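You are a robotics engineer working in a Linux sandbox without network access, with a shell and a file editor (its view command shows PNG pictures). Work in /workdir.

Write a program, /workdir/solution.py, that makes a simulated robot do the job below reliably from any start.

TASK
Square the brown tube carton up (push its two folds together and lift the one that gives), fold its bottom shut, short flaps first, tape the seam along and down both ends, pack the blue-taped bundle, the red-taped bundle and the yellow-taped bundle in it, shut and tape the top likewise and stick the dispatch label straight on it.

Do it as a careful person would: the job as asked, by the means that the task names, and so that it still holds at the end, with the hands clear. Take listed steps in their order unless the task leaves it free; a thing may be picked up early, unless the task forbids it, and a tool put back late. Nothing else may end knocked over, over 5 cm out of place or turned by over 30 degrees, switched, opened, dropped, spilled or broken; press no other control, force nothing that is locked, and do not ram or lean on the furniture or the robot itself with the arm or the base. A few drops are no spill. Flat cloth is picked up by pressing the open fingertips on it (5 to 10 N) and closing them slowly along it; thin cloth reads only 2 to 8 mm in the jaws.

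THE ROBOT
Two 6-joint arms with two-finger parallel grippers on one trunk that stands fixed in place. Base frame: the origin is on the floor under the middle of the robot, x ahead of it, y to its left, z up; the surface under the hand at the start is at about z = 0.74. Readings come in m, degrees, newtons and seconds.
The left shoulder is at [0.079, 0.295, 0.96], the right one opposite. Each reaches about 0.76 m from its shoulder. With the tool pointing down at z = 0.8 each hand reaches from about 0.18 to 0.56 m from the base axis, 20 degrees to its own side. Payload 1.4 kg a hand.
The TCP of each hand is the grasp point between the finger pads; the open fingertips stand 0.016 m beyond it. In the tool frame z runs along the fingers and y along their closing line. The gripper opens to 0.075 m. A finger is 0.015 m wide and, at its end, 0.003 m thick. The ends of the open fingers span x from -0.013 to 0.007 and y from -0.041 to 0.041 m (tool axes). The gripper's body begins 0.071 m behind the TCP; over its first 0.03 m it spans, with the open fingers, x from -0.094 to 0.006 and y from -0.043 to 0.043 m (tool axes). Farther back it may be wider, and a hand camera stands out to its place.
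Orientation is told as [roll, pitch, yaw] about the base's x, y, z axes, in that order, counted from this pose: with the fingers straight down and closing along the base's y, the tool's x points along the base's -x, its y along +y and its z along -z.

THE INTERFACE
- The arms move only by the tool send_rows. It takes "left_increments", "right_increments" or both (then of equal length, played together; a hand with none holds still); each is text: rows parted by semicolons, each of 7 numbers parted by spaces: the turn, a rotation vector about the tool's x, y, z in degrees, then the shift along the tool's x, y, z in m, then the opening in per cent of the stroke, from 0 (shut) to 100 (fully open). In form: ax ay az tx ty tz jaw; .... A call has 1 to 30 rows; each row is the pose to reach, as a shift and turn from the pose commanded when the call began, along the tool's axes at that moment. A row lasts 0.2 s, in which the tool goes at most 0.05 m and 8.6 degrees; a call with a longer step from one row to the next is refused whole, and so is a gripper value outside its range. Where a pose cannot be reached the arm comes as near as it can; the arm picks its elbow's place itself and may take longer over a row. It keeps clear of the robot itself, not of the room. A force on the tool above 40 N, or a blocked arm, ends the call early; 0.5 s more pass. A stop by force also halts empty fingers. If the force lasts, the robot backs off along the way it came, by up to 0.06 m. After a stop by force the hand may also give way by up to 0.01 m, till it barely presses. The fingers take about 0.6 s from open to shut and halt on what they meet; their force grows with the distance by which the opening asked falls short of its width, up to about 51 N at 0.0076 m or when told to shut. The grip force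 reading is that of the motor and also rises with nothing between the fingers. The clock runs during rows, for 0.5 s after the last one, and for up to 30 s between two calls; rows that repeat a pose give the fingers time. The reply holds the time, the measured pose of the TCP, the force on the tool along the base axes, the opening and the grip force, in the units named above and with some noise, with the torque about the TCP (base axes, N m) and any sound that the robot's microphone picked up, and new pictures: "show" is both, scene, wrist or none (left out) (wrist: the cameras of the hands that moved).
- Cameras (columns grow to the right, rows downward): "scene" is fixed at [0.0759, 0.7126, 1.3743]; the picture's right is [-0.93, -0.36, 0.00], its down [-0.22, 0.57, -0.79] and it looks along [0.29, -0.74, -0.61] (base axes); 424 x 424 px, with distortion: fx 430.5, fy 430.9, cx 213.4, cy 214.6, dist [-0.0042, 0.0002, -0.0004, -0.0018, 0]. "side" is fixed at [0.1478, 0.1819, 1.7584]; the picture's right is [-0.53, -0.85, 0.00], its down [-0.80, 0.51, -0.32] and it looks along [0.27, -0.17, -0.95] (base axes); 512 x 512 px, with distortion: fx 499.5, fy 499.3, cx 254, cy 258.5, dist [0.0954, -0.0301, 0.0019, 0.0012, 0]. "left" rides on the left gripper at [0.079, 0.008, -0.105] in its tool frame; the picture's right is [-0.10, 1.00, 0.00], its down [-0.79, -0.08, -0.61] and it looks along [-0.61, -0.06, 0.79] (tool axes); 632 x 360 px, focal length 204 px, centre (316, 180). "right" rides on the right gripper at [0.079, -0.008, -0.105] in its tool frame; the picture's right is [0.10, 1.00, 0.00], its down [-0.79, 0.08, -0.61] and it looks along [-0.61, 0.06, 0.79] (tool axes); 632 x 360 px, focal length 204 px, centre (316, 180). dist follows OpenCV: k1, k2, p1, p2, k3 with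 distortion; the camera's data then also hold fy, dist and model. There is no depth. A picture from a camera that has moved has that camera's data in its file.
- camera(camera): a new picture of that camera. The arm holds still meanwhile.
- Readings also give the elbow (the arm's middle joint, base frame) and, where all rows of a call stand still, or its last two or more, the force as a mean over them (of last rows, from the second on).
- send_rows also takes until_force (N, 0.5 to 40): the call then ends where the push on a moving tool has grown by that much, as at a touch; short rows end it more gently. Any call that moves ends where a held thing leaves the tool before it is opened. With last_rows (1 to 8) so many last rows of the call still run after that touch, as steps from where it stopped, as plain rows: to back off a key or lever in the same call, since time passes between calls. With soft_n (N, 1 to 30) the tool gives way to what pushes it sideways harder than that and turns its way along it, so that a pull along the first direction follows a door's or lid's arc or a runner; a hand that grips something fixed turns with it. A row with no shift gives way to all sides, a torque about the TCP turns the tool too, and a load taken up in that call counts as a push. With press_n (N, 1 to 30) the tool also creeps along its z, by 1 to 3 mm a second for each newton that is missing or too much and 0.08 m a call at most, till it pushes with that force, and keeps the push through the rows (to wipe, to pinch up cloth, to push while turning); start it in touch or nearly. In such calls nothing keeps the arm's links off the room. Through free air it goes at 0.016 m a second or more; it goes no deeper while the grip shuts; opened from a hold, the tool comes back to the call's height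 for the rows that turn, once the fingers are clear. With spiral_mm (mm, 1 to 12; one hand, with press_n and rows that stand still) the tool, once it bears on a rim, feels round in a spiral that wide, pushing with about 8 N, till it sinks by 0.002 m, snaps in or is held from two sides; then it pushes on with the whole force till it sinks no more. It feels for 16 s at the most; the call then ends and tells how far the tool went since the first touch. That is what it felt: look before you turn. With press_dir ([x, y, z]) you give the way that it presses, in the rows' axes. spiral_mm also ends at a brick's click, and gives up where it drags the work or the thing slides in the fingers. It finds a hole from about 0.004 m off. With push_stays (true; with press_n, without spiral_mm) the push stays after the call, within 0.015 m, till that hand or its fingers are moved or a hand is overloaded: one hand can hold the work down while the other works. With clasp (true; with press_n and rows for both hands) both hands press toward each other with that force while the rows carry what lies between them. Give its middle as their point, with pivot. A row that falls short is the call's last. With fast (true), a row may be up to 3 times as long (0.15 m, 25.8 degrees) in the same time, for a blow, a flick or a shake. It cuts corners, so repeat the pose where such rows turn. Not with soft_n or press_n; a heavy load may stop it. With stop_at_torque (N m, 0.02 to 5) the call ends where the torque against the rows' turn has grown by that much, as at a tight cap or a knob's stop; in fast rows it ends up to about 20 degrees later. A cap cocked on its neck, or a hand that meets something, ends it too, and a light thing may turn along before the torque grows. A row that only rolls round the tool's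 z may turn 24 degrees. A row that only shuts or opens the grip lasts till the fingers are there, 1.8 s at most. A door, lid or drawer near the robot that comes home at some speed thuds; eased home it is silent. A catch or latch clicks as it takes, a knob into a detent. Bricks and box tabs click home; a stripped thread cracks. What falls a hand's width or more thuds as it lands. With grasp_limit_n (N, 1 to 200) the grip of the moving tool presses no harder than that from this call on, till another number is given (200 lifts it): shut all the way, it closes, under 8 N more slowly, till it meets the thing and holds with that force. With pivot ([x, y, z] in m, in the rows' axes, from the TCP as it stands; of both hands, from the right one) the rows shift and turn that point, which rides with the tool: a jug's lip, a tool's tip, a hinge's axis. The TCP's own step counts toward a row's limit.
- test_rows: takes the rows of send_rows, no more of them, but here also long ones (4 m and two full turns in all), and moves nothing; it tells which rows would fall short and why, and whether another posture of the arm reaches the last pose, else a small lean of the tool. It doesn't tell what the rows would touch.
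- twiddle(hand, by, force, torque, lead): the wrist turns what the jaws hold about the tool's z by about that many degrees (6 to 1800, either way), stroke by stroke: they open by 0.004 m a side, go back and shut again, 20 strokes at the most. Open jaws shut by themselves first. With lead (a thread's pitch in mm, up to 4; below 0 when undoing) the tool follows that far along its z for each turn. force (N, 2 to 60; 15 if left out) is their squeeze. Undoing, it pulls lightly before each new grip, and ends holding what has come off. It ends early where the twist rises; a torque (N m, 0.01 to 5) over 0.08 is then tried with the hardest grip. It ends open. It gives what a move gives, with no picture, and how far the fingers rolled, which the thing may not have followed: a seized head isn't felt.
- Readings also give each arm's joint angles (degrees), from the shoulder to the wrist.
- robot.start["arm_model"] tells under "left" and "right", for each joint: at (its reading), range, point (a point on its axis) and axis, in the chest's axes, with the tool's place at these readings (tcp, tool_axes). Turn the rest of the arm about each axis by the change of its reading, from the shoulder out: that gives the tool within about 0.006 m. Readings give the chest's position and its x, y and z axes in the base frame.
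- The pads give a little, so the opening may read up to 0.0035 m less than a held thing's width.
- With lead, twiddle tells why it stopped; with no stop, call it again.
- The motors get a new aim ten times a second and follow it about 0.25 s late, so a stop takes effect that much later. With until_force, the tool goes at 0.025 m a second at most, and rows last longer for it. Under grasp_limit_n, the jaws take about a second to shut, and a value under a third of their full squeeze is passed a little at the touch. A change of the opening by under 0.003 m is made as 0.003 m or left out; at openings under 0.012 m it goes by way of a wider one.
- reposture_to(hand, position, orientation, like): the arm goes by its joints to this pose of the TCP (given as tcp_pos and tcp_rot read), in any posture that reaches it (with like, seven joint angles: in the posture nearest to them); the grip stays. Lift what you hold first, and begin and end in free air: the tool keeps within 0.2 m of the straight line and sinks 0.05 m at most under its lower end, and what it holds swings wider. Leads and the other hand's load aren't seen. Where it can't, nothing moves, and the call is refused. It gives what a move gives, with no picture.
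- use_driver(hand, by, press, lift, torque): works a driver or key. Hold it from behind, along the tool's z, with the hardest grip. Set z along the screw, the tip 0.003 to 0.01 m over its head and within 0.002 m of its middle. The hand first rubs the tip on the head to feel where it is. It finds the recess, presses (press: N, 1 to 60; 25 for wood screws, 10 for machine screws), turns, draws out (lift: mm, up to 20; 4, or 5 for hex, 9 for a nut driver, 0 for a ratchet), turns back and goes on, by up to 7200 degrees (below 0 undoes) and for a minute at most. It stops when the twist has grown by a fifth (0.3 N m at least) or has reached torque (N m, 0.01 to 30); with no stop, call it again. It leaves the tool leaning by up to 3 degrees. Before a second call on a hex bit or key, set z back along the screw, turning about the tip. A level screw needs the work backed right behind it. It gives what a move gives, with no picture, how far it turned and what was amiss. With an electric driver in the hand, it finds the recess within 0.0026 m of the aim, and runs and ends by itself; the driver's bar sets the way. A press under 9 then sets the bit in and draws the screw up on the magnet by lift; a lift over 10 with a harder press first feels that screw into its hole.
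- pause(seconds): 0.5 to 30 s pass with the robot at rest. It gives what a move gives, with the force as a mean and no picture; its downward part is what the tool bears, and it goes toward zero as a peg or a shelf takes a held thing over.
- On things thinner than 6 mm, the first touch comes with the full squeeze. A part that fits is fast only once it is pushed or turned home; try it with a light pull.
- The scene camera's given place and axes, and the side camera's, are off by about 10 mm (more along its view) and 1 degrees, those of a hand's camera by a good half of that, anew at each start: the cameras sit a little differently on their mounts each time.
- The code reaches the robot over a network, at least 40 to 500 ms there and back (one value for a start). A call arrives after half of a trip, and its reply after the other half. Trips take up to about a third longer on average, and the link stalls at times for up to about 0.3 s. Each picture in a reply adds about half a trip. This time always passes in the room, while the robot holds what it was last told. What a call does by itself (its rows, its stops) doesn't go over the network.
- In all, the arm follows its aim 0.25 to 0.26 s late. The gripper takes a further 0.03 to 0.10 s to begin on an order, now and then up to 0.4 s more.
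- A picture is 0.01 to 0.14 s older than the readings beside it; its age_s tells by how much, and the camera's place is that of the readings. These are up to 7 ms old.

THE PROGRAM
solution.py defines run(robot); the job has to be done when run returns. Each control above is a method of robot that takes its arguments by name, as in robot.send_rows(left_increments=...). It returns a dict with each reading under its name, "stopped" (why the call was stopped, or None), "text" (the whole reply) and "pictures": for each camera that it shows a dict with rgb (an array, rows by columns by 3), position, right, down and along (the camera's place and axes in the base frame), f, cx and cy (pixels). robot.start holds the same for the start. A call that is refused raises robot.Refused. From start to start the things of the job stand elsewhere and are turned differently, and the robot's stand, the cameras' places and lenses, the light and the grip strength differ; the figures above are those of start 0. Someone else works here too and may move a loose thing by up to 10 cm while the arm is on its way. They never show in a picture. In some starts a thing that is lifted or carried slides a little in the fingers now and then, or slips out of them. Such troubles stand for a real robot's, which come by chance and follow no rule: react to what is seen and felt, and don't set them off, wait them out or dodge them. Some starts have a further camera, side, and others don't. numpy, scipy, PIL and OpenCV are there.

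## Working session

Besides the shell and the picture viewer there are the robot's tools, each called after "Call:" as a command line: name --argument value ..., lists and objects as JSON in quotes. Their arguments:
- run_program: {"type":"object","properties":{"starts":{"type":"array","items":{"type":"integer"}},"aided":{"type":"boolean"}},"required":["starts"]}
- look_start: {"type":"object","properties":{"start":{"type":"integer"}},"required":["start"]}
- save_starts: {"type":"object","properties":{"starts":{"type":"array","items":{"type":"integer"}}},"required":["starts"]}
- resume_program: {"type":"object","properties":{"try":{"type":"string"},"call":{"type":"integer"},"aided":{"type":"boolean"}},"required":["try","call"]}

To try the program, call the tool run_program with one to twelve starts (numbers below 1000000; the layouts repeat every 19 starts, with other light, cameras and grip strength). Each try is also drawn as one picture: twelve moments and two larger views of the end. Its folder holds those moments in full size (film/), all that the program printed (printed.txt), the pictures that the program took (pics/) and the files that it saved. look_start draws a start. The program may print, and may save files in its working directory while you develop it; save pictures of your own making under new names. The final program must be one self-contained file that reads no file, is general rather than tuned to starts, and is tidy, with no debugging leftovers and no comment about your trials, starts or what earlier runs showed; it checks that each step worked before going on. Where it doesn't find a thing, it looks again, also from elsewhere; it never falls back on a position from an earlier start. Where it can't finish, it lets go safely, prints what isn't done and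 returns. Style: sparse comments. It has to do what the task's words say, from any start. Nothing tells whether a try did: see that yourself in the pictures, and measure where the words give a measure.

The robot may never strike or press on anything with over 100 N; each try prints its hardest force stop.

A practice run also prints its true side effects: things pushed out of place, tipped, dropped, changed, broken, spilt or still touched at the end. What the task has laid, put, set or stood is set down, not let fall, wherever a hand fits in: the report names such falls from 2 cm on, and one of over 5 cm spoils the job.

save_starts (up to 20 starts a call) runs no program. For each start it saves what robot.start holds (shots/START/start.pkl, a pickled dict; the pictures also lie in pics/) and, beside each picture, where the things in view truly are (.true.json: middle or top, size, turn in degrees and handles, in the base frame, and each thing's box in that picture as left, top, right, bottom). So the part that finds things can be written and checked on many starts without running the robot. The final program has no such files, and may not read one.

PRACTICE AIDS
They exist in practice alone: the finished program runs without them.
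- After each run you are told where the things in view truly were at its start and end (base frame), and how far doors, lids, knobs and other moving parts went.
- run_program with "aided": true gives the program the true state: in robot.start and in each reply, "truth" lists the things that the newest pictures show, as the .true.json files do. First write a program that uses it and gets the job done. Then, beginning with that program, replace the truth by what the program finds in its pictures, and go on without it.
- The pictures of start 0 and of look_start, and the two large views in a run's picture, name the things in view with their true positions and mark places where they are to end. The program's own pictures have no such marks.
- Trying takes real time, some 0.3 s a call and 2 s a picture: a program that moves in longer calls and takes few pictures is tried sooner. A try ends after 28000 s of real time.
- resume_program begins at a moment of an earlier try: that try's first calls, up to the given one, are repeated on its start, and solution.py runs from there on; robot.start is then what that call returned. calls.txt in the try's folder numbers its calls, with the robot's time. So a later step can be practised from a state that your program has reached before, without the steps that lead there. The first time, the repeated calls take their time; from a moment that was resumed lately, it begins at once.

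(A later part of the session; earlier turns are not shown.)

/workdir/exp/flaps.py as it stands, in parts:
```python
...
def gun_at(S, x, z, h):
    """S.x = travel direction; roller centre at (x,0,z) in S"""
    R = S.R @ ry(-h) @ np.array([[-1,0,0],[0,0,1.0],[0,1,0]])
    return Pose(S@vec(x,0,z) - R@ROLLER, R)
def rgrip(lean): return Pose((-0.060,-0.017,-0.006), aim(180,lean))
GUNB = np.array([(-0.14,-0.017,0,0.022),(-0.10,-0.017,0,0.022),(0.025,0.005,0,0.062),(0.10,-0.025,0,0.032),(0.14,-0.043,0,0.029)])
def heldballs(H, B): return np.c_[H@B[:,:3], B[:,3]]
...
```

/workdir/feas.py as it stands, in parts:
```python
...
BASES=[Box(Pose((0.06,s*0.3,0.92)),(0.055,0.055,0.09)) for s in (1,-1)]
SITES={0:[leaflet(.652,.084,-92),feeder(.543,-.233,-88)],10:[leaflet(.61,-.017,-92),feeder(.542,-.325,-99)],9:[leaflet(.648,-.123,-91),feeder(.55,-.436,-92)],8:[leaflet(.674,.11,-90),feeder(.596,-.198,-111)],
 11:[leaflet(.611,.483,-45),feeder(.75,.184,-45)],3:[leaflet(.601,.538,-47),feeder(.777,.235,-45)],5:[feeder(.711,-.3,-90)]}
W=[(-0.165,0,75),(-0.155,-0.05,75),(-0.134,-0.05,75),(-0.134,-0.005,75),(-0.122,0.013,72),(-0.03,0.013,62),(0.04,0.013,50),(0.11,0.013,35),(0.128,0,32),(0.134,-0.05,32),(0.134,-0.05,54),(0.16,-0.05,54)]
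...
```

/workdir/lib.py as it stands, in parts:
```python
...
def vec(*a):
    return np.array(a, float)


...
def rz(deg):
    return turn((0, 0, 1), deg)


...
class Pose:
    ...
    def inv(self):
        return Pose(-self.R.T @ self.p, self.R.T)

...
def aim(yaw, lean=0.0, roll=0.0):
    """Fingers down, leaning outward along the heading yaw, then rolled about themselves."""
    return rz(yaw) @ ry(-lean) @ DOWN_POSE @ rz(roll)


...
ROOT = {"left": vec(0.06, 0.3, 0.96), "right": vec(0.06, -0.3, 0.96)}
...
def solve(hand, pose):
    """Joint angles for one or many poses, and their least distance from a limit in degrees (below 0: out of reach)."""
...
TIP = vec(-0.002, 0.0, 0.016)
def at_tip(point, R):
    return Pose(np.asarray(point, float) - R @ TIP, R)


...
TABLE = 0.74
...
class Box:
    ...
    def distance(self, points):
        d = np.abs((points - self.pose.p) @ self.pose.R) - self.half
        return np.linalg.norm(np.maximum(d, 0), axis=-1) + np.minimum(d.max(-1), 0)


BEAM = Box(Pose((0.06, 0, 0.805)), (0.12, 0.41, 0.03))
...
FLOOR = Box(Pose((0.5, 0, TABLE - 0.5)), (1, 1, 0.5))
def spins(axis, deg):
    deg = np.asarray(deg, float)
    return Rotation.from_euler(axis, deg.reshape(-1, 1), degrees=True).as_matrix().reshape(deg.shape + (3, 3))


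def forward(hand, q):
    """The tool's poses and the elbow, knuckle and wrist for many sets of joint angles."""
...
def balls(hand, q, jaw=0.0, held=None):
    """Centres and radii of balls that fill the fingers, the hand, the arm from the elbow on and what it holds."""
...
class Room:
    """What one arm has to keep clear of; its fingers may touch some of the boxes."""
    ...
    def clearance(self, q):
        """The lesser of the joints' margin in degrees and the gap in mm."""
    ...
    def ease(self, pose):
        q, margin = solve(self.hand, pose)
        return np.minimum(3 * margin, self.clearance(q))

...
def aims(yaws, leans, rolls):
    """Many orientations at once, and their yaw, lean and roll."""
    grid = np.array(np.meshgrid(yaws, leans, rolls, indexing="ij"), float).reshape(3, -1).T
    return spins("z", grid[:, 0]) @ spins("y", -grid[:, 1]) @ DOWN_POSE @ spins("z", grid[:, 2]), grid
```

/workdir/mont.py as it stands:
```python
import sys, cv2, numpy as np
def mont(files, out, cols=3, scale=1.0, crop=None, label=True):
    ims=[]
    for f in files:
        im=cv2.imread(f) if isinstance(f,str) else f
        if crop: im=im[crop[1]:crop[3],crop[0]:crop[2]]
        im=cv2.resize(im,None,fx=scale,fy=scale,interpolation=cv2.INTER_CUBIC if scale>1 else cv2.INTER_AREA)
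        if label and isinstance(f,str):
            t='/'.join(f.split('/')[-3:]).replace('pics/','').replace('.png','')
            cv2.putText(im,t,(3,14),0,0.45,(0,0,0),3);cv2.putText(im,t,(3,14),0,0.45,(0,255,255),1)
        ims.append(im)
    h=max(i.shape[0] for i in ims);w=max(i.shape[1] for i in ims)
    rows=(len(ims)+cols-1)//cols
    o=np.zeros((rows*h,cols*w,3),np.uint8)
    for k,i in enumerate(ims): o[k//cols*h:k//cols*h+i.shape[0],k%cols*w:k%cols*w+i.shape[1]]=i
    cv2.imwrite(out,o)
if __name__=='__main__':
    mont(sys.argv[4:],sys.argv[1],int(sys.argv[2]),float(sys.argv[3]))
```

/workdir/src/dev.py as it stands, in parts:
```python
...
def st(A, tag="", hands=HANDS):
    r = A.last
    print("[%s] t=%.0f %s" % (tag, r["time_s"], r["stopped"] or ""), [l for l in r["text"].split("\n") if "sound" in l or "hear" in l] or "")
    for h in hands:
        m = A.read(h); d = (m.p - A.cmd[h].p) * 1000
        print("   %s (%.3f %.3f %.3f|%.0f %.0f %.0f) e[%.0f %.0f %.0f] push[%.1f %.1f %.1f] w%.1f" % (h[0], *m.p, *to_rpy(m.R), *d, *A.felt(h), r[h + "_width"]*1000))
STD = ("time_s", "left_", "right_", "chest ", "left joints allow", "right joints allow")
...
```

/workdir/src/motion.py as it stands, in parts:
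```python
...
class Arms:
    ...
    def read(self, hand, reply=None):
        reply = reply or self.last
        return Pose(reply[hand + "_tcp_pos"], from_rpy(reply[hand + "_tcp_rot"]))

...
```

```bash
cd /workdir; cat > t.py <<'E'
exec(open('feas.py').read().split("if __name__")[0])
for c,lean in (((0.39,-0.07,90),0),((0.40,0.0,90),0),((0.40,0.05,90),0),((0.40,0.0,90),5)):
  for z in (0.922,0.8455):
    print(c,lean,z); S=Pose((*c[:2],z),rz(c[2])); N=rgrip(lean); H=N.inv()
    for x,zz,h in [W[i] for i in (1,4,5,7,9,11)]:
        g=gun_at(S,x,zz,h)@N; q,m=solve('right',g); p,e,k,w=forward('right',q)
        print('  ',(x,zz,h),q.round(),'%.0f'%m,'tcp',g.p,'wrist',w,'kn',k,'el',e,'%.0f'%Room('right',[FLOOR,*SITES[10],*BASES],held=heldballs(H,GUNB)).clearance(q))
E
python3 t.py
```

```text
(0.39, -0.07, 90) 0 0.922
   (-0.155, -0.05, 75) [ 33. -31. 150. -29. -33. -15.] 25 tcp [ 0.4  -0.2   1.08] wrist [ 0.23 -0.19  1.12] kn [ 0.17 -0.23  1.12] el [-0.04 -0.36  1.19] 75
   (-0.122, 0.013, 72) [ 43. -26. 133. -18. -43. -18.] 42 tcp [ 0.4  -0.16  1.14] wrist [ 0.23 -0.14  1.18] kn [ 0.18 -0.19  1.18] el [-0.01 -0.36  1.2 ] 125
   (-0.03, 0.013, 62) [ 60.  -1. 117. -26. -60. -28.] 28 tcp [ 0.4  -0.03  1.13] wrist [ 0.23 -0.01  1.17] kn [ 0.19 -0.07  1.17] el [ 0.07 -0.29  1.22] 85
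   (0.11, 0.013, 35) [ 72.  52.  56. -18. -72. -55.] 15 tcp [0.4  0.19 1.08] wrist [0.23 0.23 1.1 ] kn [0.21 0.16 1.1 ] el [ 0.13 -0.08  1.12] 48
   (0.134, -0.05, 32) [ 73.  66.  46. -22. -73. -58.] 8 tcp [0.4  0.22 1.01] wrist [0.23 0.26 1.03] kn [0.21 0.19 1.03] el [ 0.14 -0.05  1.07] 45
   (0.16, -0.05, 54) [ 72.  49.  65. -24. -72. -36.] 16 tcp [0.4  0.19 1.05] wrist [0.23 0.21 1.09] kn [0.21 0.14 1.09] el [ 0.13 -0.09  1.13] 49
(0.39, -0.07, 90) 0 0.8455
   (-0.155, -0.05, 75) [ 33. -17. 163. -56. -33. -15.] 12 tcp [ 0.4 -0.2  1. ] wrist [ 0.23 -0.19  1.04] kn [ 0.17 -0.23  1.04] el [ 0.01 -0.33  1.21] 20
   (-0.122, 0.013, 72) [ 43. -21. 148. -38. -43. -18.] 27 tcp [ 0.4  -0.16  1.06] wrist [ 0.23 -0.14  1.1 ] kn [ 0.18 -0.19  1.1 ] el [ 0.01 -0.35  1.21] 77
   (-0.03, 0.013, 62) [ 60.   6. 129. -45. -60. -28.] 28 tcp [ 0.4  -0.03  1.05] wrist [ 0.23 -0.01  1.09] kn [ 0.19 -0.07  1.09] el [ 0.08 -0.26  1.22] 85
   (0.11, 0.013, 35) [ 72.  57.  65. -32. -72. -55.] 16 tcp [0.4  0.19 1.  ] wrist [0.23 0.23 1.03] kn [0.21 0.16 1.03] el [ 0.13 -0.07  1.1 ] 48
   (0.134, -0.05, 32) [ 73.  73.  50. -33. -73. -58.] 11 tcp [0.4  0.22 0.93] wrist [0.23 0.26 0.95] kn [0.21 0.19 0.95] el [ 0.14 -0.04  1.04] 32
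   (0.16, -0.05, 54) [ 72.  54.  73. -37. -72. -36.] 16 tcp [0.4  0.19 0.98] wrist [0.23 0.21 1.01] kn [0.21 0.14 1.01] el [ 0.13 -0.08  1.11] 32
(0.4, 0.0, 90) 0 0.922
   (-0.155, -0.05, 75) [ 45. -16. 142. -36. -45. -15.] 33 tcp [ 0.41 -0.13  1.08] wrist [ 0.24 -0.12  1.12] kn [ 0.19 -0.17  1.12] el [ 0.02 -0.34  1.21] 96
   (-0.122, 0.013, 72) [ 52. -12. 124. -22. -52. -18.] 36 tcp [ 0.41 -0.09  1.14] wrist [ 0.24 -0.07  1.18] kn [ 0.19 -0.13  1.18] el [ 0.04 -0.33  1.22] 109
   (-0.03, 0.013, 62) [ 64.  14. 101. -25. -64. -28.] 24 tcp [0.41 0.04 1.13] wrist [0.24 0.06 1.17] kn [ 0.21 -0.    1.17] el [ 0.1  -0.23  1.22] 73
   (0.11, 0.013, 35) [ 73.  75.  14.   1. -73. -55.] -18 tcp [0.41 0.26 1.08] wrist [0.23 0.27 1.09] kn [0.21 0.2  1.09] el [ 0.14 -0.04  1.03] 35
   (0.134, -0.05, 32) [ 74.  83.  14.  -7. -74. -58.] -26 tcp [0.41 0.29 1.01] wrist [0.23 0.28 1.02] kn [0.21 0.21 1.02] el [ 0.14 -0.03  0.99] 35
   (0.16, -0.05, 54) [ 73.  76.  14.   0. -73. -36.] -10 tcp [0.41 0.26 1.05] wrist [0.24 0.27 1.09] kn [0.21 0.2  1.09] el [ 0.14 -0.04  1.02] 35
(0.4, 0.0, 90) 0 0.8455
   (-0.155, -0.05, 75) [ 45.  -3. 153. -59. -45. -15.] 22 tcp [ 0.41 -0.13  1.  ] wrist [ 0.24 -0.12  1.04] kn [ 0.19 -0.17  1.04] el [ 0.06 -0.3   1.22] 32
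   (-0.122, 0.013, 72) [ 52.  -6. 138. -42. -52. -18.] 36 tcp [ 0.41 -0.09  1.06] wrist [ 0.24 -0.07  1.1 ] kn [ 0.19 -0.13  1.1 ] el [ 0.06 -0.31  1.22] 95
   (-0.03, 0.013, 62) [ 64.  19. 112. -42. -64. -28.] 24 tcp [0.41 0.04 1.05] wrist [0.24 0.06 1.09] kn [ 0.21 -0.    1.09] el [ 0.11 -0.2   1.21] 73
   (0.11, 0.013, 35) [ 73.  83.  14.  -7. -73. -55.] -11 tcp [0.41 0.26 1.  ] wrist [0.23 0.28 1.02] kn [0.21 0.21 1.02] el [ 0.14 -0.03  0.99] 35
   (0.134, -0.05, 32) [ 74.  91.  14. -15. -74. -58.] -24 tcp [0.41 0.29 0.93] wrist [0.23 0.29 0.95] kn [0.21 0.22 0.95] el [ 0.14 -0.03  0.96] 32
   (0.16, -0.05, 54) [ 73.  84.  14.  -8. -73. -36.] -3 tcp [0.41 0.26 0.98] wrist [0.24 0.28 1.01] kn [0.22 0.21 1.01] el [ 0.14 -0.03  0.99] 32
(0.4, 0.05, 90) 0 0.922
   (-0.155, -0.05, 75) [ 52.  -7. 135. -38. -52. -15.] 36 tcp [ 0.41 -0.08  1.08] wrist [ 0.24 -0.07  1.12] kn [ 0.19 -0.13  1.12] el [ 0.05 -0.31  1.22] 107
   (-0.122, 0.013, 72) [ 57.  -3. 116. -24. -57. -18.] 31 tcp [ 0.41 -0.04  1.14] wrist [ 0.24 -0.02  1.18] kn [ 0.2  -0.08  1.18] el [ 0.06 -0.29  1.22] 93
   (-0.03, 0.013, 62) [ 66.  23.  88. -21. -66. -28.] 22 tcp [0.41 0.09 1.13] wrist [0.24 0.11 1.17] kn [0.21 0.04 1.17] el [ 0.11 -0.19  1.2 ] 65
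   (0.11, 0.013, 35) [ 74.  76.  14.   0. -74. -55.] -41 tcp [0.41 0.31 1.08] wrist [0.22 0.27 1.08] kn [0.2  0.2  1.08] el [ 0.13 -0.03  1.02] 35
   (0.134, -0.05, 32) [ 75.  84.  14.  -7. -75. -58.] -50 tcp [0.41 0.34 1.01] wrist [0.22 0.29 1.02] kn [0.2  0.22 1.02] el [ 0.13 -0.03  0.99] 35
   (0.16, -0.05, 54) [ 74.  77.  14.  -1. -74. -36.] -33 tcp [0.41 0.31 1.05] wrist [0.22 0.27 1.08] kn [0.2  0.2  1.08] el [ 0.14 -0.03  1.02] 35
(0.4, 0.05, 90) 0 0.8455
   (-0.155, -0.05, 75) [ 52.   5. 144. -59. -52. -15.] 29 tcp [ 0.41 -0.08  1.  ] wrist [ 0.24 -0.07  1.04] kn [ 0.19 -0.13  1.04] el [ 0.09 -0.27  1.22] 32
   (-0.122, 0.013, 72) [ 57.   3. 129. -42. -57. -18.] 31 tcp [ 0.41 -0.04  1.06] wrist [ 0.24 -0.02  1.1 ] kn [ 0.2  -0.08  1.1 ] el [ 0.08 -0.27  1.22] 93
   (-0.03, 0.013, 62) [ 66.  28.  99. -37. -66. -28.] 22 tcp [0.41 0.09 1.05] wrist [0.24 0.11 1.09] kn [0.21 0.04 1.09] el [ 0.12 -0.17  1.19] 65
   (0.11, 0.013, 35) [ 74.  84.  14.  -7. -74. -55.] -35 tcp [0.41 0.31 1.  ] wrist [0.22 0.28 1.02] kn [0.2  0.21 1.02] el [ 0.14 -0.03  0.99] 35
   (0.134, -0.05, 32) [ 75.  91.  14. -15. -75. -58.] -48 tcp [0.41 0.34 0.93] wrist [0.22 0.29 0.95] kn [0.2  0.22 0.95] el [ 0.13 -0.03  0.96] 33
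   (0.16, -0.05, 54) [ 74.  85.  14.  -8. -74. -36.] -27 tcp [0.41 0.31 0.98] wrist [0.23 0.28 1.01] kn [0.21 0.21 1.01] el [ 0.14 -0.03  0.99] 28
(0.4, 0.0, 90) 5 0.922
   (-0.155, -0.05, 75) [ 45. -14. 146. -48. -44. -20.] 29 tcp [ 0.41 -0.13  1.08] wrist [ 0.24 -0.12  1.11] kn [ 0.18 -0.17  1.1 ] el [ 0.03 -0.33  1.22] 80
   (-0.122, 0.013, 72) [ 52. -12. 130. -35. -50. -24.] 38 tcp [ 0.41 -0.09  1.14] wrist [ 0.24 -0.08  1.17] kn [ 0.19 -0.13  1.16] el [ 0.04 -0.33  1.22] 114
   (-0.03, 0.013, 62) [ 64.  13. 107. -40. -61. -36.] 27 tcp [0.41 0.04 1.13] wrist [0.24 0.05 1.16] kn [ 0.2  -0.01  1.14] el [ 0.1  -0.23  1.22] 81
   (0.11, 0.013, 35) [ 73.  77.  14.  -8. -69. -63.] -10 tcp [0.41 0.26 1.08] wrist [0.23 0.27 1.09] kn [0.21 0.2  1.08] el [ 0.14 -0.03  1.02] 35
   (0.134, -0.05, 32) [ 74.  85.  14. -16. -70. -65.] -19 tcp [0.41 0.29 1.01] wrist [0.23 0.28 1.02] kn [0.21 0.21 1.01] el [ 0.14 -0.03  0.98] 35
   (0.16, -0.05, 54) [ 73.  78.  14. -14. -70. -47.] -3 tcp [0.41 0.26 1.05] wrist [0.24 0.27 1.08] kn [0.21 0.2  1.06] el [ 0.14 -0.03  1.01] 35
(0.4, 0.0, 90) 5 0.8455
   (-0.155, -0.05, 75) [ 45.   2. 156. -74. -44. -20.] 14 tcp [ 0.41 -0.13  1.  ] wrist [ 0.24 -0.12  1.03] kn [ 0.18 -0.17  1.02] el [ 0.08 -0.28  1.22] 32
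   (-0.122, 0.013, 72) [ 52.  -4. 142. -56. -50. -24.] 32 tcp [ 0.41 -0.09  1.06] wrist [ 0.24 -0.08  1.09] kn [ 0.19 -0.13  1.08] el [ 0.06 -0.3   1.22] 89
   (-0.03, 0.013, 62) [ 64.  21. 117. -57. -61. -36.] 27 tcp [0.41 0.04 1.05] wrist [0.24 0.05 1.08] kn [ 0.2  -0.01  1.07] el [ 0.11 -0.2   1.21] 81
   (0.11, 0.013, 35) [ 73.  85.  14. -17. -69. -63.] -4 tcp [0.41 0.26 1.  ] wrist [0.24 0.28 1.02] kn [0.21 0.21 1.01] el [ 0.14 -0.03  0.98] 35
   (0.134, -0.05, 32) [ 74.  93.  14. -24. -70. -65.] -19 tcp [0.41 0.29 0.93] wrist [0.23 0.29 0.95] kn [0.21 0.22 0.94] el [ 0.14 -0.03  0.95] 33
   (0.16, -0.05, 54) [ 73.  78.  33. -32. -70. -47.] 2 tcp [0.41 0.26 0.98] wrist [0.24 0.27 1.  ] kn [0.22 0.21 0.99] el [ 0.14 -0.03  1.02] 32
```

```bash
cd /workdir; cat > t.py <<'E'
exec(open('feas.py').read().split("if __name__")[0])
import sys
def full(hand,q,jaw=0,held=None):
    c,r=balls(hand,q,jaw,held); p,e,k,w=forward(hand,q); s=ROOT[hand]+0*e
    up=np.stack([s+t*(e-s) for t in (0,0.25,0.5,0.75)],-2)
    return np.concatenate([c,up],-2),np.append(r,[0.05]*4)
def gaps(a,b): # a: (n,i,3) b: (m,j,3)
    B=b[0].reshape(-1,3); rb=np.tile(b[1],len(B)//len(b[1]))
    from scipy.spatial.distance import cdist
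    d=cdist(a[0].reshape(-1,3),B)-rb
    return 1000*((d.min(1).reshape(a[0].shape[:-1])-a[1]).min(-1))
xs,ys,hs=np.arange(0.30,0.58,0.015),np.arange(-0.25,0.26,0.03),np.arange(100,191,7.5)
g=np.array(np.meshgrid(xs,ys,hs,indexing='ij')).reshape(3,-1).T
corners=np.array([(a*0.1236,b*0.0836,0.005) for a in (-1,-.5,0,.5,1) for b in (-1,0,1)])
RS,GS=aims([150,165,180,195,210],range(0,71,10),[0]); RS2,GS2=aims([-30,-15,0,15,30],range(-70,31,10),[0]); RS=np.concatenate([RS,RS2]); GS=np.vstack([GS,GS2])
RA,GA=aims(range(60,211,15),range(20,71,10),[-90,0,90])
for k in map(int,sys.argv[1:]):
  obs=SITES[k]; out=[]
  for lean in (-10,0,10):
    N=rgrip(lean); H=N.inv(); hb=heldballs(H,GUNB)
    S=Pose(np.c_[g[:,:2],np.full(len(g),0.)],spins('z',g[:,2]))
    pts=S.p[:,None]*[1,1,0]+[0,0,TABLE]+corners@np.swapaxes(S.R,-1,-2)
    sc=np.min([1000*np.minimum(b.distance(pts),b.distance(pts+[0,0,.06])).min(-1) for b in obs+[BEAM]],0)
    if k in(3,11): sc=np.minimum(sc,1000*((pts[...,0]+pts[...,1]).min(-1)-0.38)/1.41)
    R=Room('right',[FLOOR,*obs,BASES[0]],held=hb)
    for z in (0.922,0.8455):
        S.p[:,2]=z
        for x,zz,h in W:
            ok=np.flatnonzero(sc>5); sc[ok]=np.minimum(sc[ok],R.ease(S[ok]@(gun_at(Pose(),x,zz,h)@N)))
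    for i in np.flatnonzero(sc>5):
        s=sc[i]; info=[]
        for z in (0.922,0.8455):
            Si=Pose((*g[i,:2],z),rz(g[i,2])); Q=np.array([solve('right',gun_at(Si,*w)@N)[0] for w in W]); 
            for part,Rs,Gs,pt,jaw in ((Q[:6],RS,GS,(0.085,0,0.005),45),(Q[5:],RA,GA,(0.02,-0.066,0.003),0)):
                Rw=Si.R@Rs; P=Pose(Si@vec(*pt)-Rw@TIP,Rw); q,m=solve('left',P); e=np.minimum(3*m,Room('left',[FLOOR,*obs],[Box(Si@Pose((0,0,-0.05)),(0.1236,0.0836,0.05))],jaw=jaw).clearance(q)+10)
                ok=np.flatnonzero(e>5)
                if not len(ok): s=-99; break
                e=np.minimum(e[ok],gaps(full('left',q[ok],jaw),full('right',part,30,hb))-25); s=min(s,e.max()); info.append((int(e.max()),*Gs[ok[e.argmax()]].astype(int).tolist()))
            if s<-5: break
        out.append((s,sc[i],lean,g[i],info))
  out.sort(key=lambda t:-t[0]); print(k,len(out),sum(o[0]>5 for o in out))
  for o in out[:6]: print('  %.0f %.0f'%o[:2],*o[2:],flush=True)
E
(python3 t.py 10 0 8 > v/a.txt & python3 t.py 9 11 > v/b.txt; wait); cat v/a.txt v/b.txt
```

```text
10 130 0
  -7 5 -10 [  0.33  -0.22 115.  ] [(61, 180, 70, 0), (-7, 135, 70, 0)]
  -7 5 0 [  0.33  -0.22 115.  ] [(61, 180, 70, 0), (-7, 135, 70, 0)]
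  -15 10 -10 [  0.33  -0.19 115.  ] [(61, 180, 70, 0), (-14, 135, 70, 0)]
  -15 10 0 [  0.33  -0.19 115.  ] [(61, 180, 70, 0), (-14, 135, 70, 0)]
  -17 5 0 [  0.35  -0.13 122.5 ] [(56, 165, 70, 0), (-16, 135, 70, 0)]
  -27 6 0 [  0.35  -0.07 122.5 ] [(56, 165, 70, 0), (-27, 150, 70, 0)]
0 79 2
  5 5 0 [  0.39   0.14 175.  ] [(49, 180, 60, 0), (15, 105, 70, -90), (19, 195, 50, 0), (15, 90, 70, -90)]
  5 5 0 [  0.39   0.17 175.  ] [(49, 180, 60, 0), (15, 105, 70, -90), (19, 195, 50, 0), (5, 75, 50, -90)]
  -3 14 -10 [  0.33  -0.25 115.  ] [(61, 180, 70, 0), (-3, 135, 70, 0), (56, 165, 70, 0), (-3, 135, 70, 0)]
  -6 15 -10 [  0.35  -0.25 115.  ] [(62, 180, 70, 0), (-5, 135, 70, 0)]
  -7 5 -10 [  0.33  -0.22 115.  ] [(61, 180, 70, 0), (-7, 135, 70, 0)]
  -7 5 0 [  0.33  -0.22 115.  ] [(61, 180, 70, 0), (-7, 135, 70, 0)]
8 335 27
  12 18 -10 [  0.38  -0.25 130.  ] [(56, 180, 70, 0), (11, 120, 70, 0), (56, 165, 70, 0), (14, 120, 70, -90)]
  12 13 -10 [  0.36  -0.22 122.5 ] [(62, 180, 70, 0), (11, 120, 70, 0), (56, 165, 70, 0), (11, 120, 70, 0)]
  12 19 -10 [  0.39  -0.25 130.  ] [(62, 180, 70, 0), (11, 120, 70, 0), (56, 165, 70, 0), (11, 120, 70, 0)]
  12 14 -10 [  0.41  -0.25 130.  ] [(62, 180, 70, 0), (11, 120, 70, 0), (59, 180, 70, 0), (11, 120, 70, 0)]
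  11 11 0 [  0.42   0.02 152.5 ] [(50, 165, 70, 0), (15, 105, 70, -90), (38, 150, 60, 0), (14, 120, 70, -90)]
  10 10 0 [  0.41   0.05 160.  ] [(49, 180, 60, 0), (15, 105, 70, -90), (33, 150, 60, 0), (15, 105, 70, -90)]
9 418 13
  15 17 -10 [  0.38  -0.22 137.5 ] [(56, 165, 70, 0), (14, 120, 70, -90), (46, 150, 70, 0), (14, 120, 70, -90)]
  15 18 -10 [  0.39  -0.16 130.  ] [(62, 180, 70, 0), (14, 120, 70, -90), (56, 165, 70, 0), (14, 120, 70, -90)]
  15 17 -10 [  0.39  -0.19 130.  ] [(62, 180, 70, 0), (14, 120, 70, -90), (56, 165, 70, 0), (14, 120, 70, -90)]
  13 13 -10 [  0.39  -0.22 137.5 ] [(56, 165, 70, 0), (14, 120, 70, -90), (54, 165, 70, 0), (14, 120, 70, -90)]
  13 13 -10 [  0.39  -0.19 145.  ] [(56, 165, 70, 0), (15, 105, 70, -90), (46, 150, 70, 0), (15, 105, 70, -90)]
  10 10 -10 [  0.36  -0.22 137.5 ] [(52, 165, 70, 0), (14, 120, 70, -90), (46, 150, 70, 0), (14, 120, 70, -90)]
11 352 5
  10 10 0 [  0.53   0.05 160.  ] [(62, 180, 70, 0), (14, 120, 70, -90), (59, 180, 70, 0), (14, 120, 70, -90)]
  7 18 0 [  0.51   0.08 160.  ] [(62, 180, 70, 0), (7, 120, 70, 0), (59, 180, 70, 0), (11, 120, 70, 0)]
  7 10 0 [  0.54   0.02 152.5 ] [(62, 180, 70, 0), (6, 120, 70, -90), (59, 180, 70, 0), (11, 120, 70, 0)]
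  7 10 0 [  0.5    0.08 160.  ] [(62, 180, 70, 0), (6, 120, 70, 0), (56, 195, 70, 0), (11, 120, 70, 0)]
  6 6 0 [  0.57  -0.01 152.5 ] [(62, 180, 70, 0), (11, 120, 70, 0), (59, 180, 70, 0), (11, 120, 70, 0)]
  3 18 0 [  0.56   0.02 152.5 ] [(62, 180, 70, 0), (2, 120, 70, 0), (59, 180, 70, 0), (11, 120, 70, 0)]
```

```bash
cd /workdir; python3 - <<'E'
src=open('t.py').read().split("xs,ys,hs=")[0]; exec(src)
names=['f']*10+['h']*10+['cam']
for c,lean,ga in (((0.33,-0.22,115),-10,(135,70,0)),((0.35,-0.13,122.5),0,(135,70,0)),((0.35,-0.13,130),-10,(135,70,0)),((0.35,-0.13,122.5),0,(160,60,0))):
  for z in (0.922,0.8455):
    N=rgrip(lean); H=N.inv(); hb=heldballs(H,GUNB); S=Pose((*c[:2],z),rz(c[2]))
    q,m=solve('left',at_tip(S@vec(0.02,-0.066,0.003),S.R@aim(*ga))); L=full('left',q)
    print(c,z,'left',q.round(),round(m),[a.round(2) for a in forward('left',q)[1:]])
    for w in (W[7],W[9],W[11]):
        qr,m=solve('right',gun_at(S,*w)@N); R=full('right',qr,30,hb)
        d=np.linalg.norm(L[0][:,None]-R[0],axis=-1)-L[1][:,None]-R[1]; i,j=np.unravel_index(d.argmin(),d.shape)
        d2=d.copy(); d2[:,21:26]=1; i2,j2=np.unravel_index(d2.argmin(),d.shape)
        print('   ',w,qr.round(),'%.0f'%(1000*d.min()),(names+['w','k','e','f1','f2','f3','s','u1','u2','u3'])[i],(names+['g0','g1','g2','g3','g4','w','k','e','f1','f2','f3','s','u1','u2','u3'])[j],'arm only %.0f'%(1000*d2.min()),i2,j2, 'base %.0f'%Room('right',BASES[:1],held=hb).clearance(qr))
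E
```

```text
(0.33, -0.22, 115) 0.922 left [-41.  44.  76.  15. -61.  42.] 27 [array([0.21, 0.17, 1.15]), array([0.4 , 0.01, 1.08]), array([ 0.44, -0.03,  1.03])]
    (0.11, 0.013, 35) [ 90.  -5. 127. -13. -73. -37.] 18 f1 g0 arm only 49 25 5 base 29
    (0.134, -0.05, 32) [ 93.  10. 130. -29. -75. -38.] 36 u3 g0 arm only 70 30 10 base 14
    (0.16, -0.05, 54) [ 89.  -9. 131. -10. -68. -16.] 25 f1 g0 arm only 61 25 5 base 37
(0.33, -0.22, 115) 0.8455 left [-41.  51.  82.   2. -61.  42.] 27 [array([0.23, 0.15, 1.13]), array([0.4 , 0.01, 1.  ]), array([ 0.44, -0.03,  0.95])]
    (0.11, 0.013, 35) [ 90.   4. 138. -33. -73. -37.] 35 f1 g0 arm only 61 25 5 base 29
    (0.134, -0.05, 32) [ 93.  24. 136. -48. -75. -38.] 55 h g2 arm only 89 29 11 base 14
    (0.16, -0.05, 54) [ 89.   1. 142. -31. -68. -16.] 39 f1 g0 arm only 75 25 5 base 37
(0.35, -0.13, 122.5) 0.922 left [-31.  30.  98.  10. -63.  45.] 25 [array([0.19, 0.22, 1.19]), array([0.39, 0.1 , 1.08]), array([0.43, 0.08, 1.03])]
    (0.11, 0.013, 35) [ 91.   4. 128. -43. -58. -55.] 22 f1 g0 arm only 52 25 5 base 23
    (0.134, -0.05, 32) [ 94.  20. 129. -59. -61. -58.] 23 u2 g0 arm only 67 29 11 base 9
    (0.16, -0.05, 54) [ 90.   3. 133. -46. -57. -36.] 26 f1 g0 arm only 66 25 5 base 31
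(0.35, -0.13, 122.5) 0.8455 left [-31.  39. 104.  -4. -63.  45.] 25 [array([0.22, 0.2 , 1.16]), array([0.39, 0.1 , 1.01]), array([0.43, 0.08, 0.95])]
    (0.11, 0.013, 35) [ 91.  16. 136. -62. -58. -55.] 34 u3 g0 arm only 70 25 5 base 23
    (0.134, -0.05, 32) [ 94.  35. 131. -76. -61. -58.] 49 u2 g0 arm only 81 28 11 base 9
    (0.16, -0.05, 54) [ 90.  16. 140. -66. -57. -36.] 45 h g2 arm only 84 26 5 base 31
(0.35, -0.13, 130) 0.922 left [-32.  24. 110.  -6. -57.  34.] 31 [array([0.17, 0.23, 1.2 ]), array([0.35, 0.12, 1.07]), array([0.4 , 0.08, 1.03])]
    (0.11, 0.013, 35) [ 96.  -2. 126. -22. -63. -44.] 36 h g2 arm only 74 25 5 base -1
    (0.134, -0.05, 32) [ 99.  13. 129. -39. -67. -46.] 52 u2 g0 arm only 95 29 11 base -20
    (0.16, -0.05, 54) [ 93.  -5. 130. -19. -58. -23.] 45 h g2 arm only 83 26 5 base 12
(0.35, -0.13, 130) 0.8455 left [-32.  35. 115. -21. -57.  34.] 31 [array([0.2 , 0.21, 1.18]), array([0.35, 0.12, 1.  ]), array([0.4 , 0.08, 0.95])]
    (0.11, 0.013, 35) [ 96.   8. 136. -42. -63. -44.] 36 h g2 arm only 85 26 5 base -1
    (0.134, -0.05, 32) [ 99.  27. 134. -57. -67. -46.] 55 h g2 arm only 103 28 11 base -20
    (0.16, -0.05, 54) [ 93.   5. 140. -40. -58. -23.] 45 h g2 arm only 91 26 5 base 12
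(0.35, -0.13, 122.5) 0.922 left [-39.  19. 111.  -4. -33.  22.] 55 [array([0.14, 0.23, 1.21]), array([0.32, 0.09, 1.1 ]), array([0.37, 0.06, 1.05])]
    (0.11, 0.013, 35) [ 91.   4. 128. -43. -58. -55.] -0 f2 g0 arm only 19 26 5 base 23
    (0.134, -0.05, 32) [ 94.  20. 129. -59. -61. -58.] 23 h g2 arm only 72 29 11 base 9
    (0.16, -0.05, 54) [ 90.   3. 133. -46. -57. -36.] -0 f2 g0 arm only 34 26 5 base 31
(0.35, -0.13, 122.5) 0.8455 left [-39.  29. 118. -20. -33.  22.] 55 [array([0.17, 0.21, 1.19]), array([0.32, 0.09, 1.02]), array([0.37, 0.06, 0.98])]
    (0.11, 0.013, 35) [ 91.  16. 136. -62. -58. -55.] 3 k g2 arm only 31 26 5 base 23
    (0.134, -0.05, 32) [ 94.  35. 131. -76. -61. -58.] 23 h g2 arm only 85 28 11 base 9
    (0.16, -0.05, 54) [ 90.  16. 140. -66. -57. -36.] 4 h g2 arm only 44 22 5 base 31
```

```bash
cd /workdir; cat reg.py | head -40; cat study2.py | head -60; ls -la --time-style=full-iso runs/086_start0/{calls.txt,film.png,solution.py} runs/086_start6/{calls.txt,solution.py}; wc -l runs/086_start0/calls.txt; tail -2 runs/086_start0/calls.txt | cut -c1-200; ls runs/063_start5/pics runs/082_start5/pics | tr '\n' ' '
```

```text
from study2 import *
def grav(h,q):
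    pts,ax,P=chain(h,q)
    m=[(1.4,(pts[1]+pts[2])/2,2),(1.0,(pts[2]+pts[3])/2,3),(0.46,(pts[3]+pts[4])/2,4),(0.4,pts[4],5),(0.9,P@vec(-0.03,0,-0.1),6)]
    return np.array([sum(np.cross(ax[j],c-pts[j])@vec(0,0,-9.81*w) for w,c,n in m if j<n) for j in range(6)])
def twist(P,axis,point): return np.r_[P.R.T@np.cross(axis,P.p-point)*1000*math.pi/180, P.R.T@axis]
def feats(h,d):
    tool=rd(d,h); q=solve(h,tool)[0]; P=ortho(cam_pose(d['pic'])); pts,ax,_=chain(h,q); J=np.column_stack([twist(P,a,p) for a,p in zip(ax,pts)]); r=np.radians(q)
    qc=solve(h,Pose(*d['cmd'][h]))[0]
    F=dict(o=J,m=np.eye(6),g=J*grav(h,q),s=J*r,p=np.c_[J*np.sin(r),J*np.cos(r)],P=np.c_[J*np.sin(2*r),J*np.cos(2*r)],b=J*np.tanh(grav(h,q)/0.05),d=J*np.tanh((qc-q)/0.1))
    F['w']=np.column_stack([np.r_[P.R[0],0,0,0],np.r_[P.R[1],0,0,0],twist(P,UP,vec(0.4,-0.1,0))])*0.1
    F['r']=np.column_stack([np.r_[P.R[k],0,0,0] for k in range(3)]+[twist(P,e,ROOT[h]) for e in np.eye(3)[:2]])
    R1=rz(q[0]); fr=[R1@ry(q[1]),R1@ry(q[1]+q[2]-90),R1@ry(q[1]+q[2]+q[3]-90)]; fr.append(fr[-1]@rz(q[4]))
    F['t']=np.column_stack([twist(P,f[:,k],p) for f,p,ks in zip([R1]+fr,pts[1:],((0,),(0,2),(0,2),(0,),(1,))) for k in ks])
    F['l']=np.column_stack([np.r_[P.R.T@f[:,k],0,0,0] for f in fr for k in range(3)])
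    return F,q
def regress(obs,kind,verbose=True):
    X=[np.hstack([F[k] for k in kind]) for F,q,y,N in obs]; n=X[0].shape[1]; w=np.ones(len(obs))
    pr=np.concatenate([[5]*3+[0.6]*3 if k=='m' else [3]*obs[0][0][k].shape[1] for k in kind])
    for it in range(6):
        H=np.diag(1/pr**2)+sum(a*x.T@o[3]@x for a,x,o in zip(w,X,obs)); th=np.linalg.solve(H,sum(a*x.T@o[3]@o[2] for a,x,o in zip(w,X,obs)))
        E=np.array([o[2]-x@th for x,o in zip(X,obs)]); chi=np.array([e@o[3]@e for e,o in zip(E,obs)]); w=1/(1+chi/(3*np.median(chi)))
    if verbose: print('  %-7s n=%2d chi %5.1f'%(kind,n,np.median(chi)),'err',np.median(np.abs(E),0)*1.5)
    return th,E
if __name__=='__main__':
  for run in sys.argv[2:]:
    D,T=load(run); O=pickle.load(open(run+'/poses2.pkl','rb'))
    for h in HANDS:
        obs=[(*feats(h,D['data'][i]),x,N) for i,x,N in O if D['data'][i]['cam']==h]; print(run,h,len(obs))
        for kind in sys.argv[1].split(','):
            th,E=regress(obs,kind.rstrip('!'))
            if kind.endswith('!'):
                k=0
                for c in kind[:-1]: m=obs[0][0][c].shape[1]; print('       ',c,th[k:k+m]); k+=m
from study import *
S6=np.array([.001,.001,.001,1,1,1])
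def scene(T,g):
    c=T['brown tube carton']; l=T['dispatch label']
    C=Pose((c['centre'][0]+g[0]/1000,c['centre'][1]+g[1]/1000,0.7436),rz(c['yaw']+g[2])); L=Pose((l['centre'][0]+g[3]/1000,l['centre'][1]+g[4]/1000,0.8152+g[5]/1000),rz(l['yaw']+g[6]))
    th=2; cc,s=math.cos(math.radians(th)),math.sin(math.radians(th))
    P=[vec(-0.12-g[7]/1000,0,0),vec(0.12,0,0),vec(0.12+0.16*cc+g[8]/1000,0,0.16*s),vec(-0.12+0.16*cc,0,0.16*s)]; out=[]
    ln=(0.1305+g[9]/1000,0.1245+g[10]/1000); sl=0.004+g[11]/1000
    for k in range(4):
        a,b=P[k],P[(k+1)%4]; x=unit(b-a); W=np.linalg.norm(b-a); F=C@Pose(a,np.column_stack([x,(0,1,0),np.cross(x,(0,1,0))]))
        out+= [slab(F,(0,-0.0505,-CARD),(W,0.0505,0)), slab(F,(sl,-ln[k%2],-CARD),(W-sl,ln[k%2],0))]
    return [('card',out),('white',[slab(L,(-0.038-g[12]/1000,-0.057-g[13]/1000,0),(0.038+g[12]/1000,0.057+g[13]/1000,0.0001))])]
G=16; GP=np.array([.3,.3,.3,.3,.3,.3,.3,2,2,2,2,2,1,1,1,1])
def stats(D,T,i,x,g):
    d=D['data'][i]; h=d['cam']; P=ortho(cam_pose(d['pic'])); M=P.inv()@rd(d,h)
    v=View(d['pic'],P@nudge(x*S6),[P@nudge(x*S6)@M@s for s in hand_solids(0.075)]); c0=v.centre.copy(); v.centre=c0+g[14:16]; marks=[]
    for n,(col,sol) in enumerate(scene(T,g)):
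        s=outline(v,sol)
        if len(s):
            sp=v.project(between(np.vstack(sol),s)); sh,cl=seek(v,col,sp,s[:,3:],3); ok=cl>0.4; marks.append((n,s[ok],((sp*s[:,3:]).sum(1)+sh)[ok]))
    def f(y):
        sc=scene(T,y[6:]); v.centre=c0+y[20:22]
        return np.concatenate([(v.project(between(np.vstack(sc[n][1]),s),P@nudge(y[:6]*S6))*s[:,3:]).sum(1)-a for n,s,a in marks])
    y=np.r_[x,g]; r=f(y); J=np.column_stack([(f(y+e*0.01)-r)/0.01 for e in np.eye(6+G)]); w=1/(1+(r/0.6)**2)**2/1.0
    return J.T@(J*w[:,None]), J.T@(w*r), y, np.median(np.abs(r))
if __name__=='__main__':
  for run in sys.argv[1:]:
    D,T=load(run); O=[(i,x/S6) for i,x,c,s in pickle.load(open(run+'/poses.pkl','rb')) if s>0.75]; g=np.zeros(G)
    for it in range(5):
        St=[stats(D,T,i,x,g) for i,x in O]; H=np.diag(1/GP**2); b=g/GP**2; K=[]
        for N,r,y,_ in St:
            A=np.linalg.inv(N[:6,:6]+np.diag([1/400]*3+[1/25]*3)); H=H+N[6:,6:]-N[6:,:6]@A@N[:6,6:]; b=b+r[6:]-N[6:,:6]@A@r[:6]; K.append(A)
        dg=-np.linalg.solve(H,b); g=g+dg; O=[(i,x-A@(r[:6]+N[:6,6:]@dg)) for (i,x),A,(N,r,_,_) in zip(O,K,St)]
    print(run,g,'\n',np.sqrt(np.diag(np.linalg.inv(H))),np.median([s[3] for s in St]))
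    pickle.dump([(i,x,s[0][:6,:6]) for (i,x),s in zip(O,St)],open(run+'/poses2.pkl','wb'))
-rw-r--r-- 1 agent agent    3272 1970-01-01 00:00:00.000000000 +0000 runs/086_start0/calls.txt
-rw-r--r-- 1 agent agent 1192973 1970-01-01 00:00:00.000000000 +0000 runs/086_start0/film.png
-rw-r--r-- 1 agent agent   27366 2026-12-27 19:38:47.556911784 +0000 runs/086_start0/solution.py
-rw-r--r-- 1 agent agent    3224 1970-01-01 00:00:00.000000000 +0000 runs/086_start6/calls.txt
-rw-r--r-- 1 agent agent   27366 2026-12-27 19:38:47.939114347 +0000 runs/086_start6/solution.py
169 runs/086_start0/calls.txt
168 291.2 s send_rows
169 291.4 s camera
runs/063_start5/pics: 220_scene.json 220_scene.png 221_side.json 221_side.png 231_right.json 231_right.png 242_side.json 242_side.png 243_right.json 243_right.png 247_side.json 247_side.png 250_side.json 250_side.png 251_left.json 251_left.png  runs/082_start5/pics: 563_right.json 563_right.png 564_scene.json 564_scene.png 565_side.json 565_side.png 
```

```bash
cd /workdir; python3 mont.py v/m.png 2 1.25 runs/063_start5/pics/231_right.png runs/063_start5/pics/243_right.png runs/082_start5/pics/563_right.png shots/9/pics/000_right.png shots/10/pics/000_left.png shots/3/pics/000_left.png
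```

```text
(no output)
```

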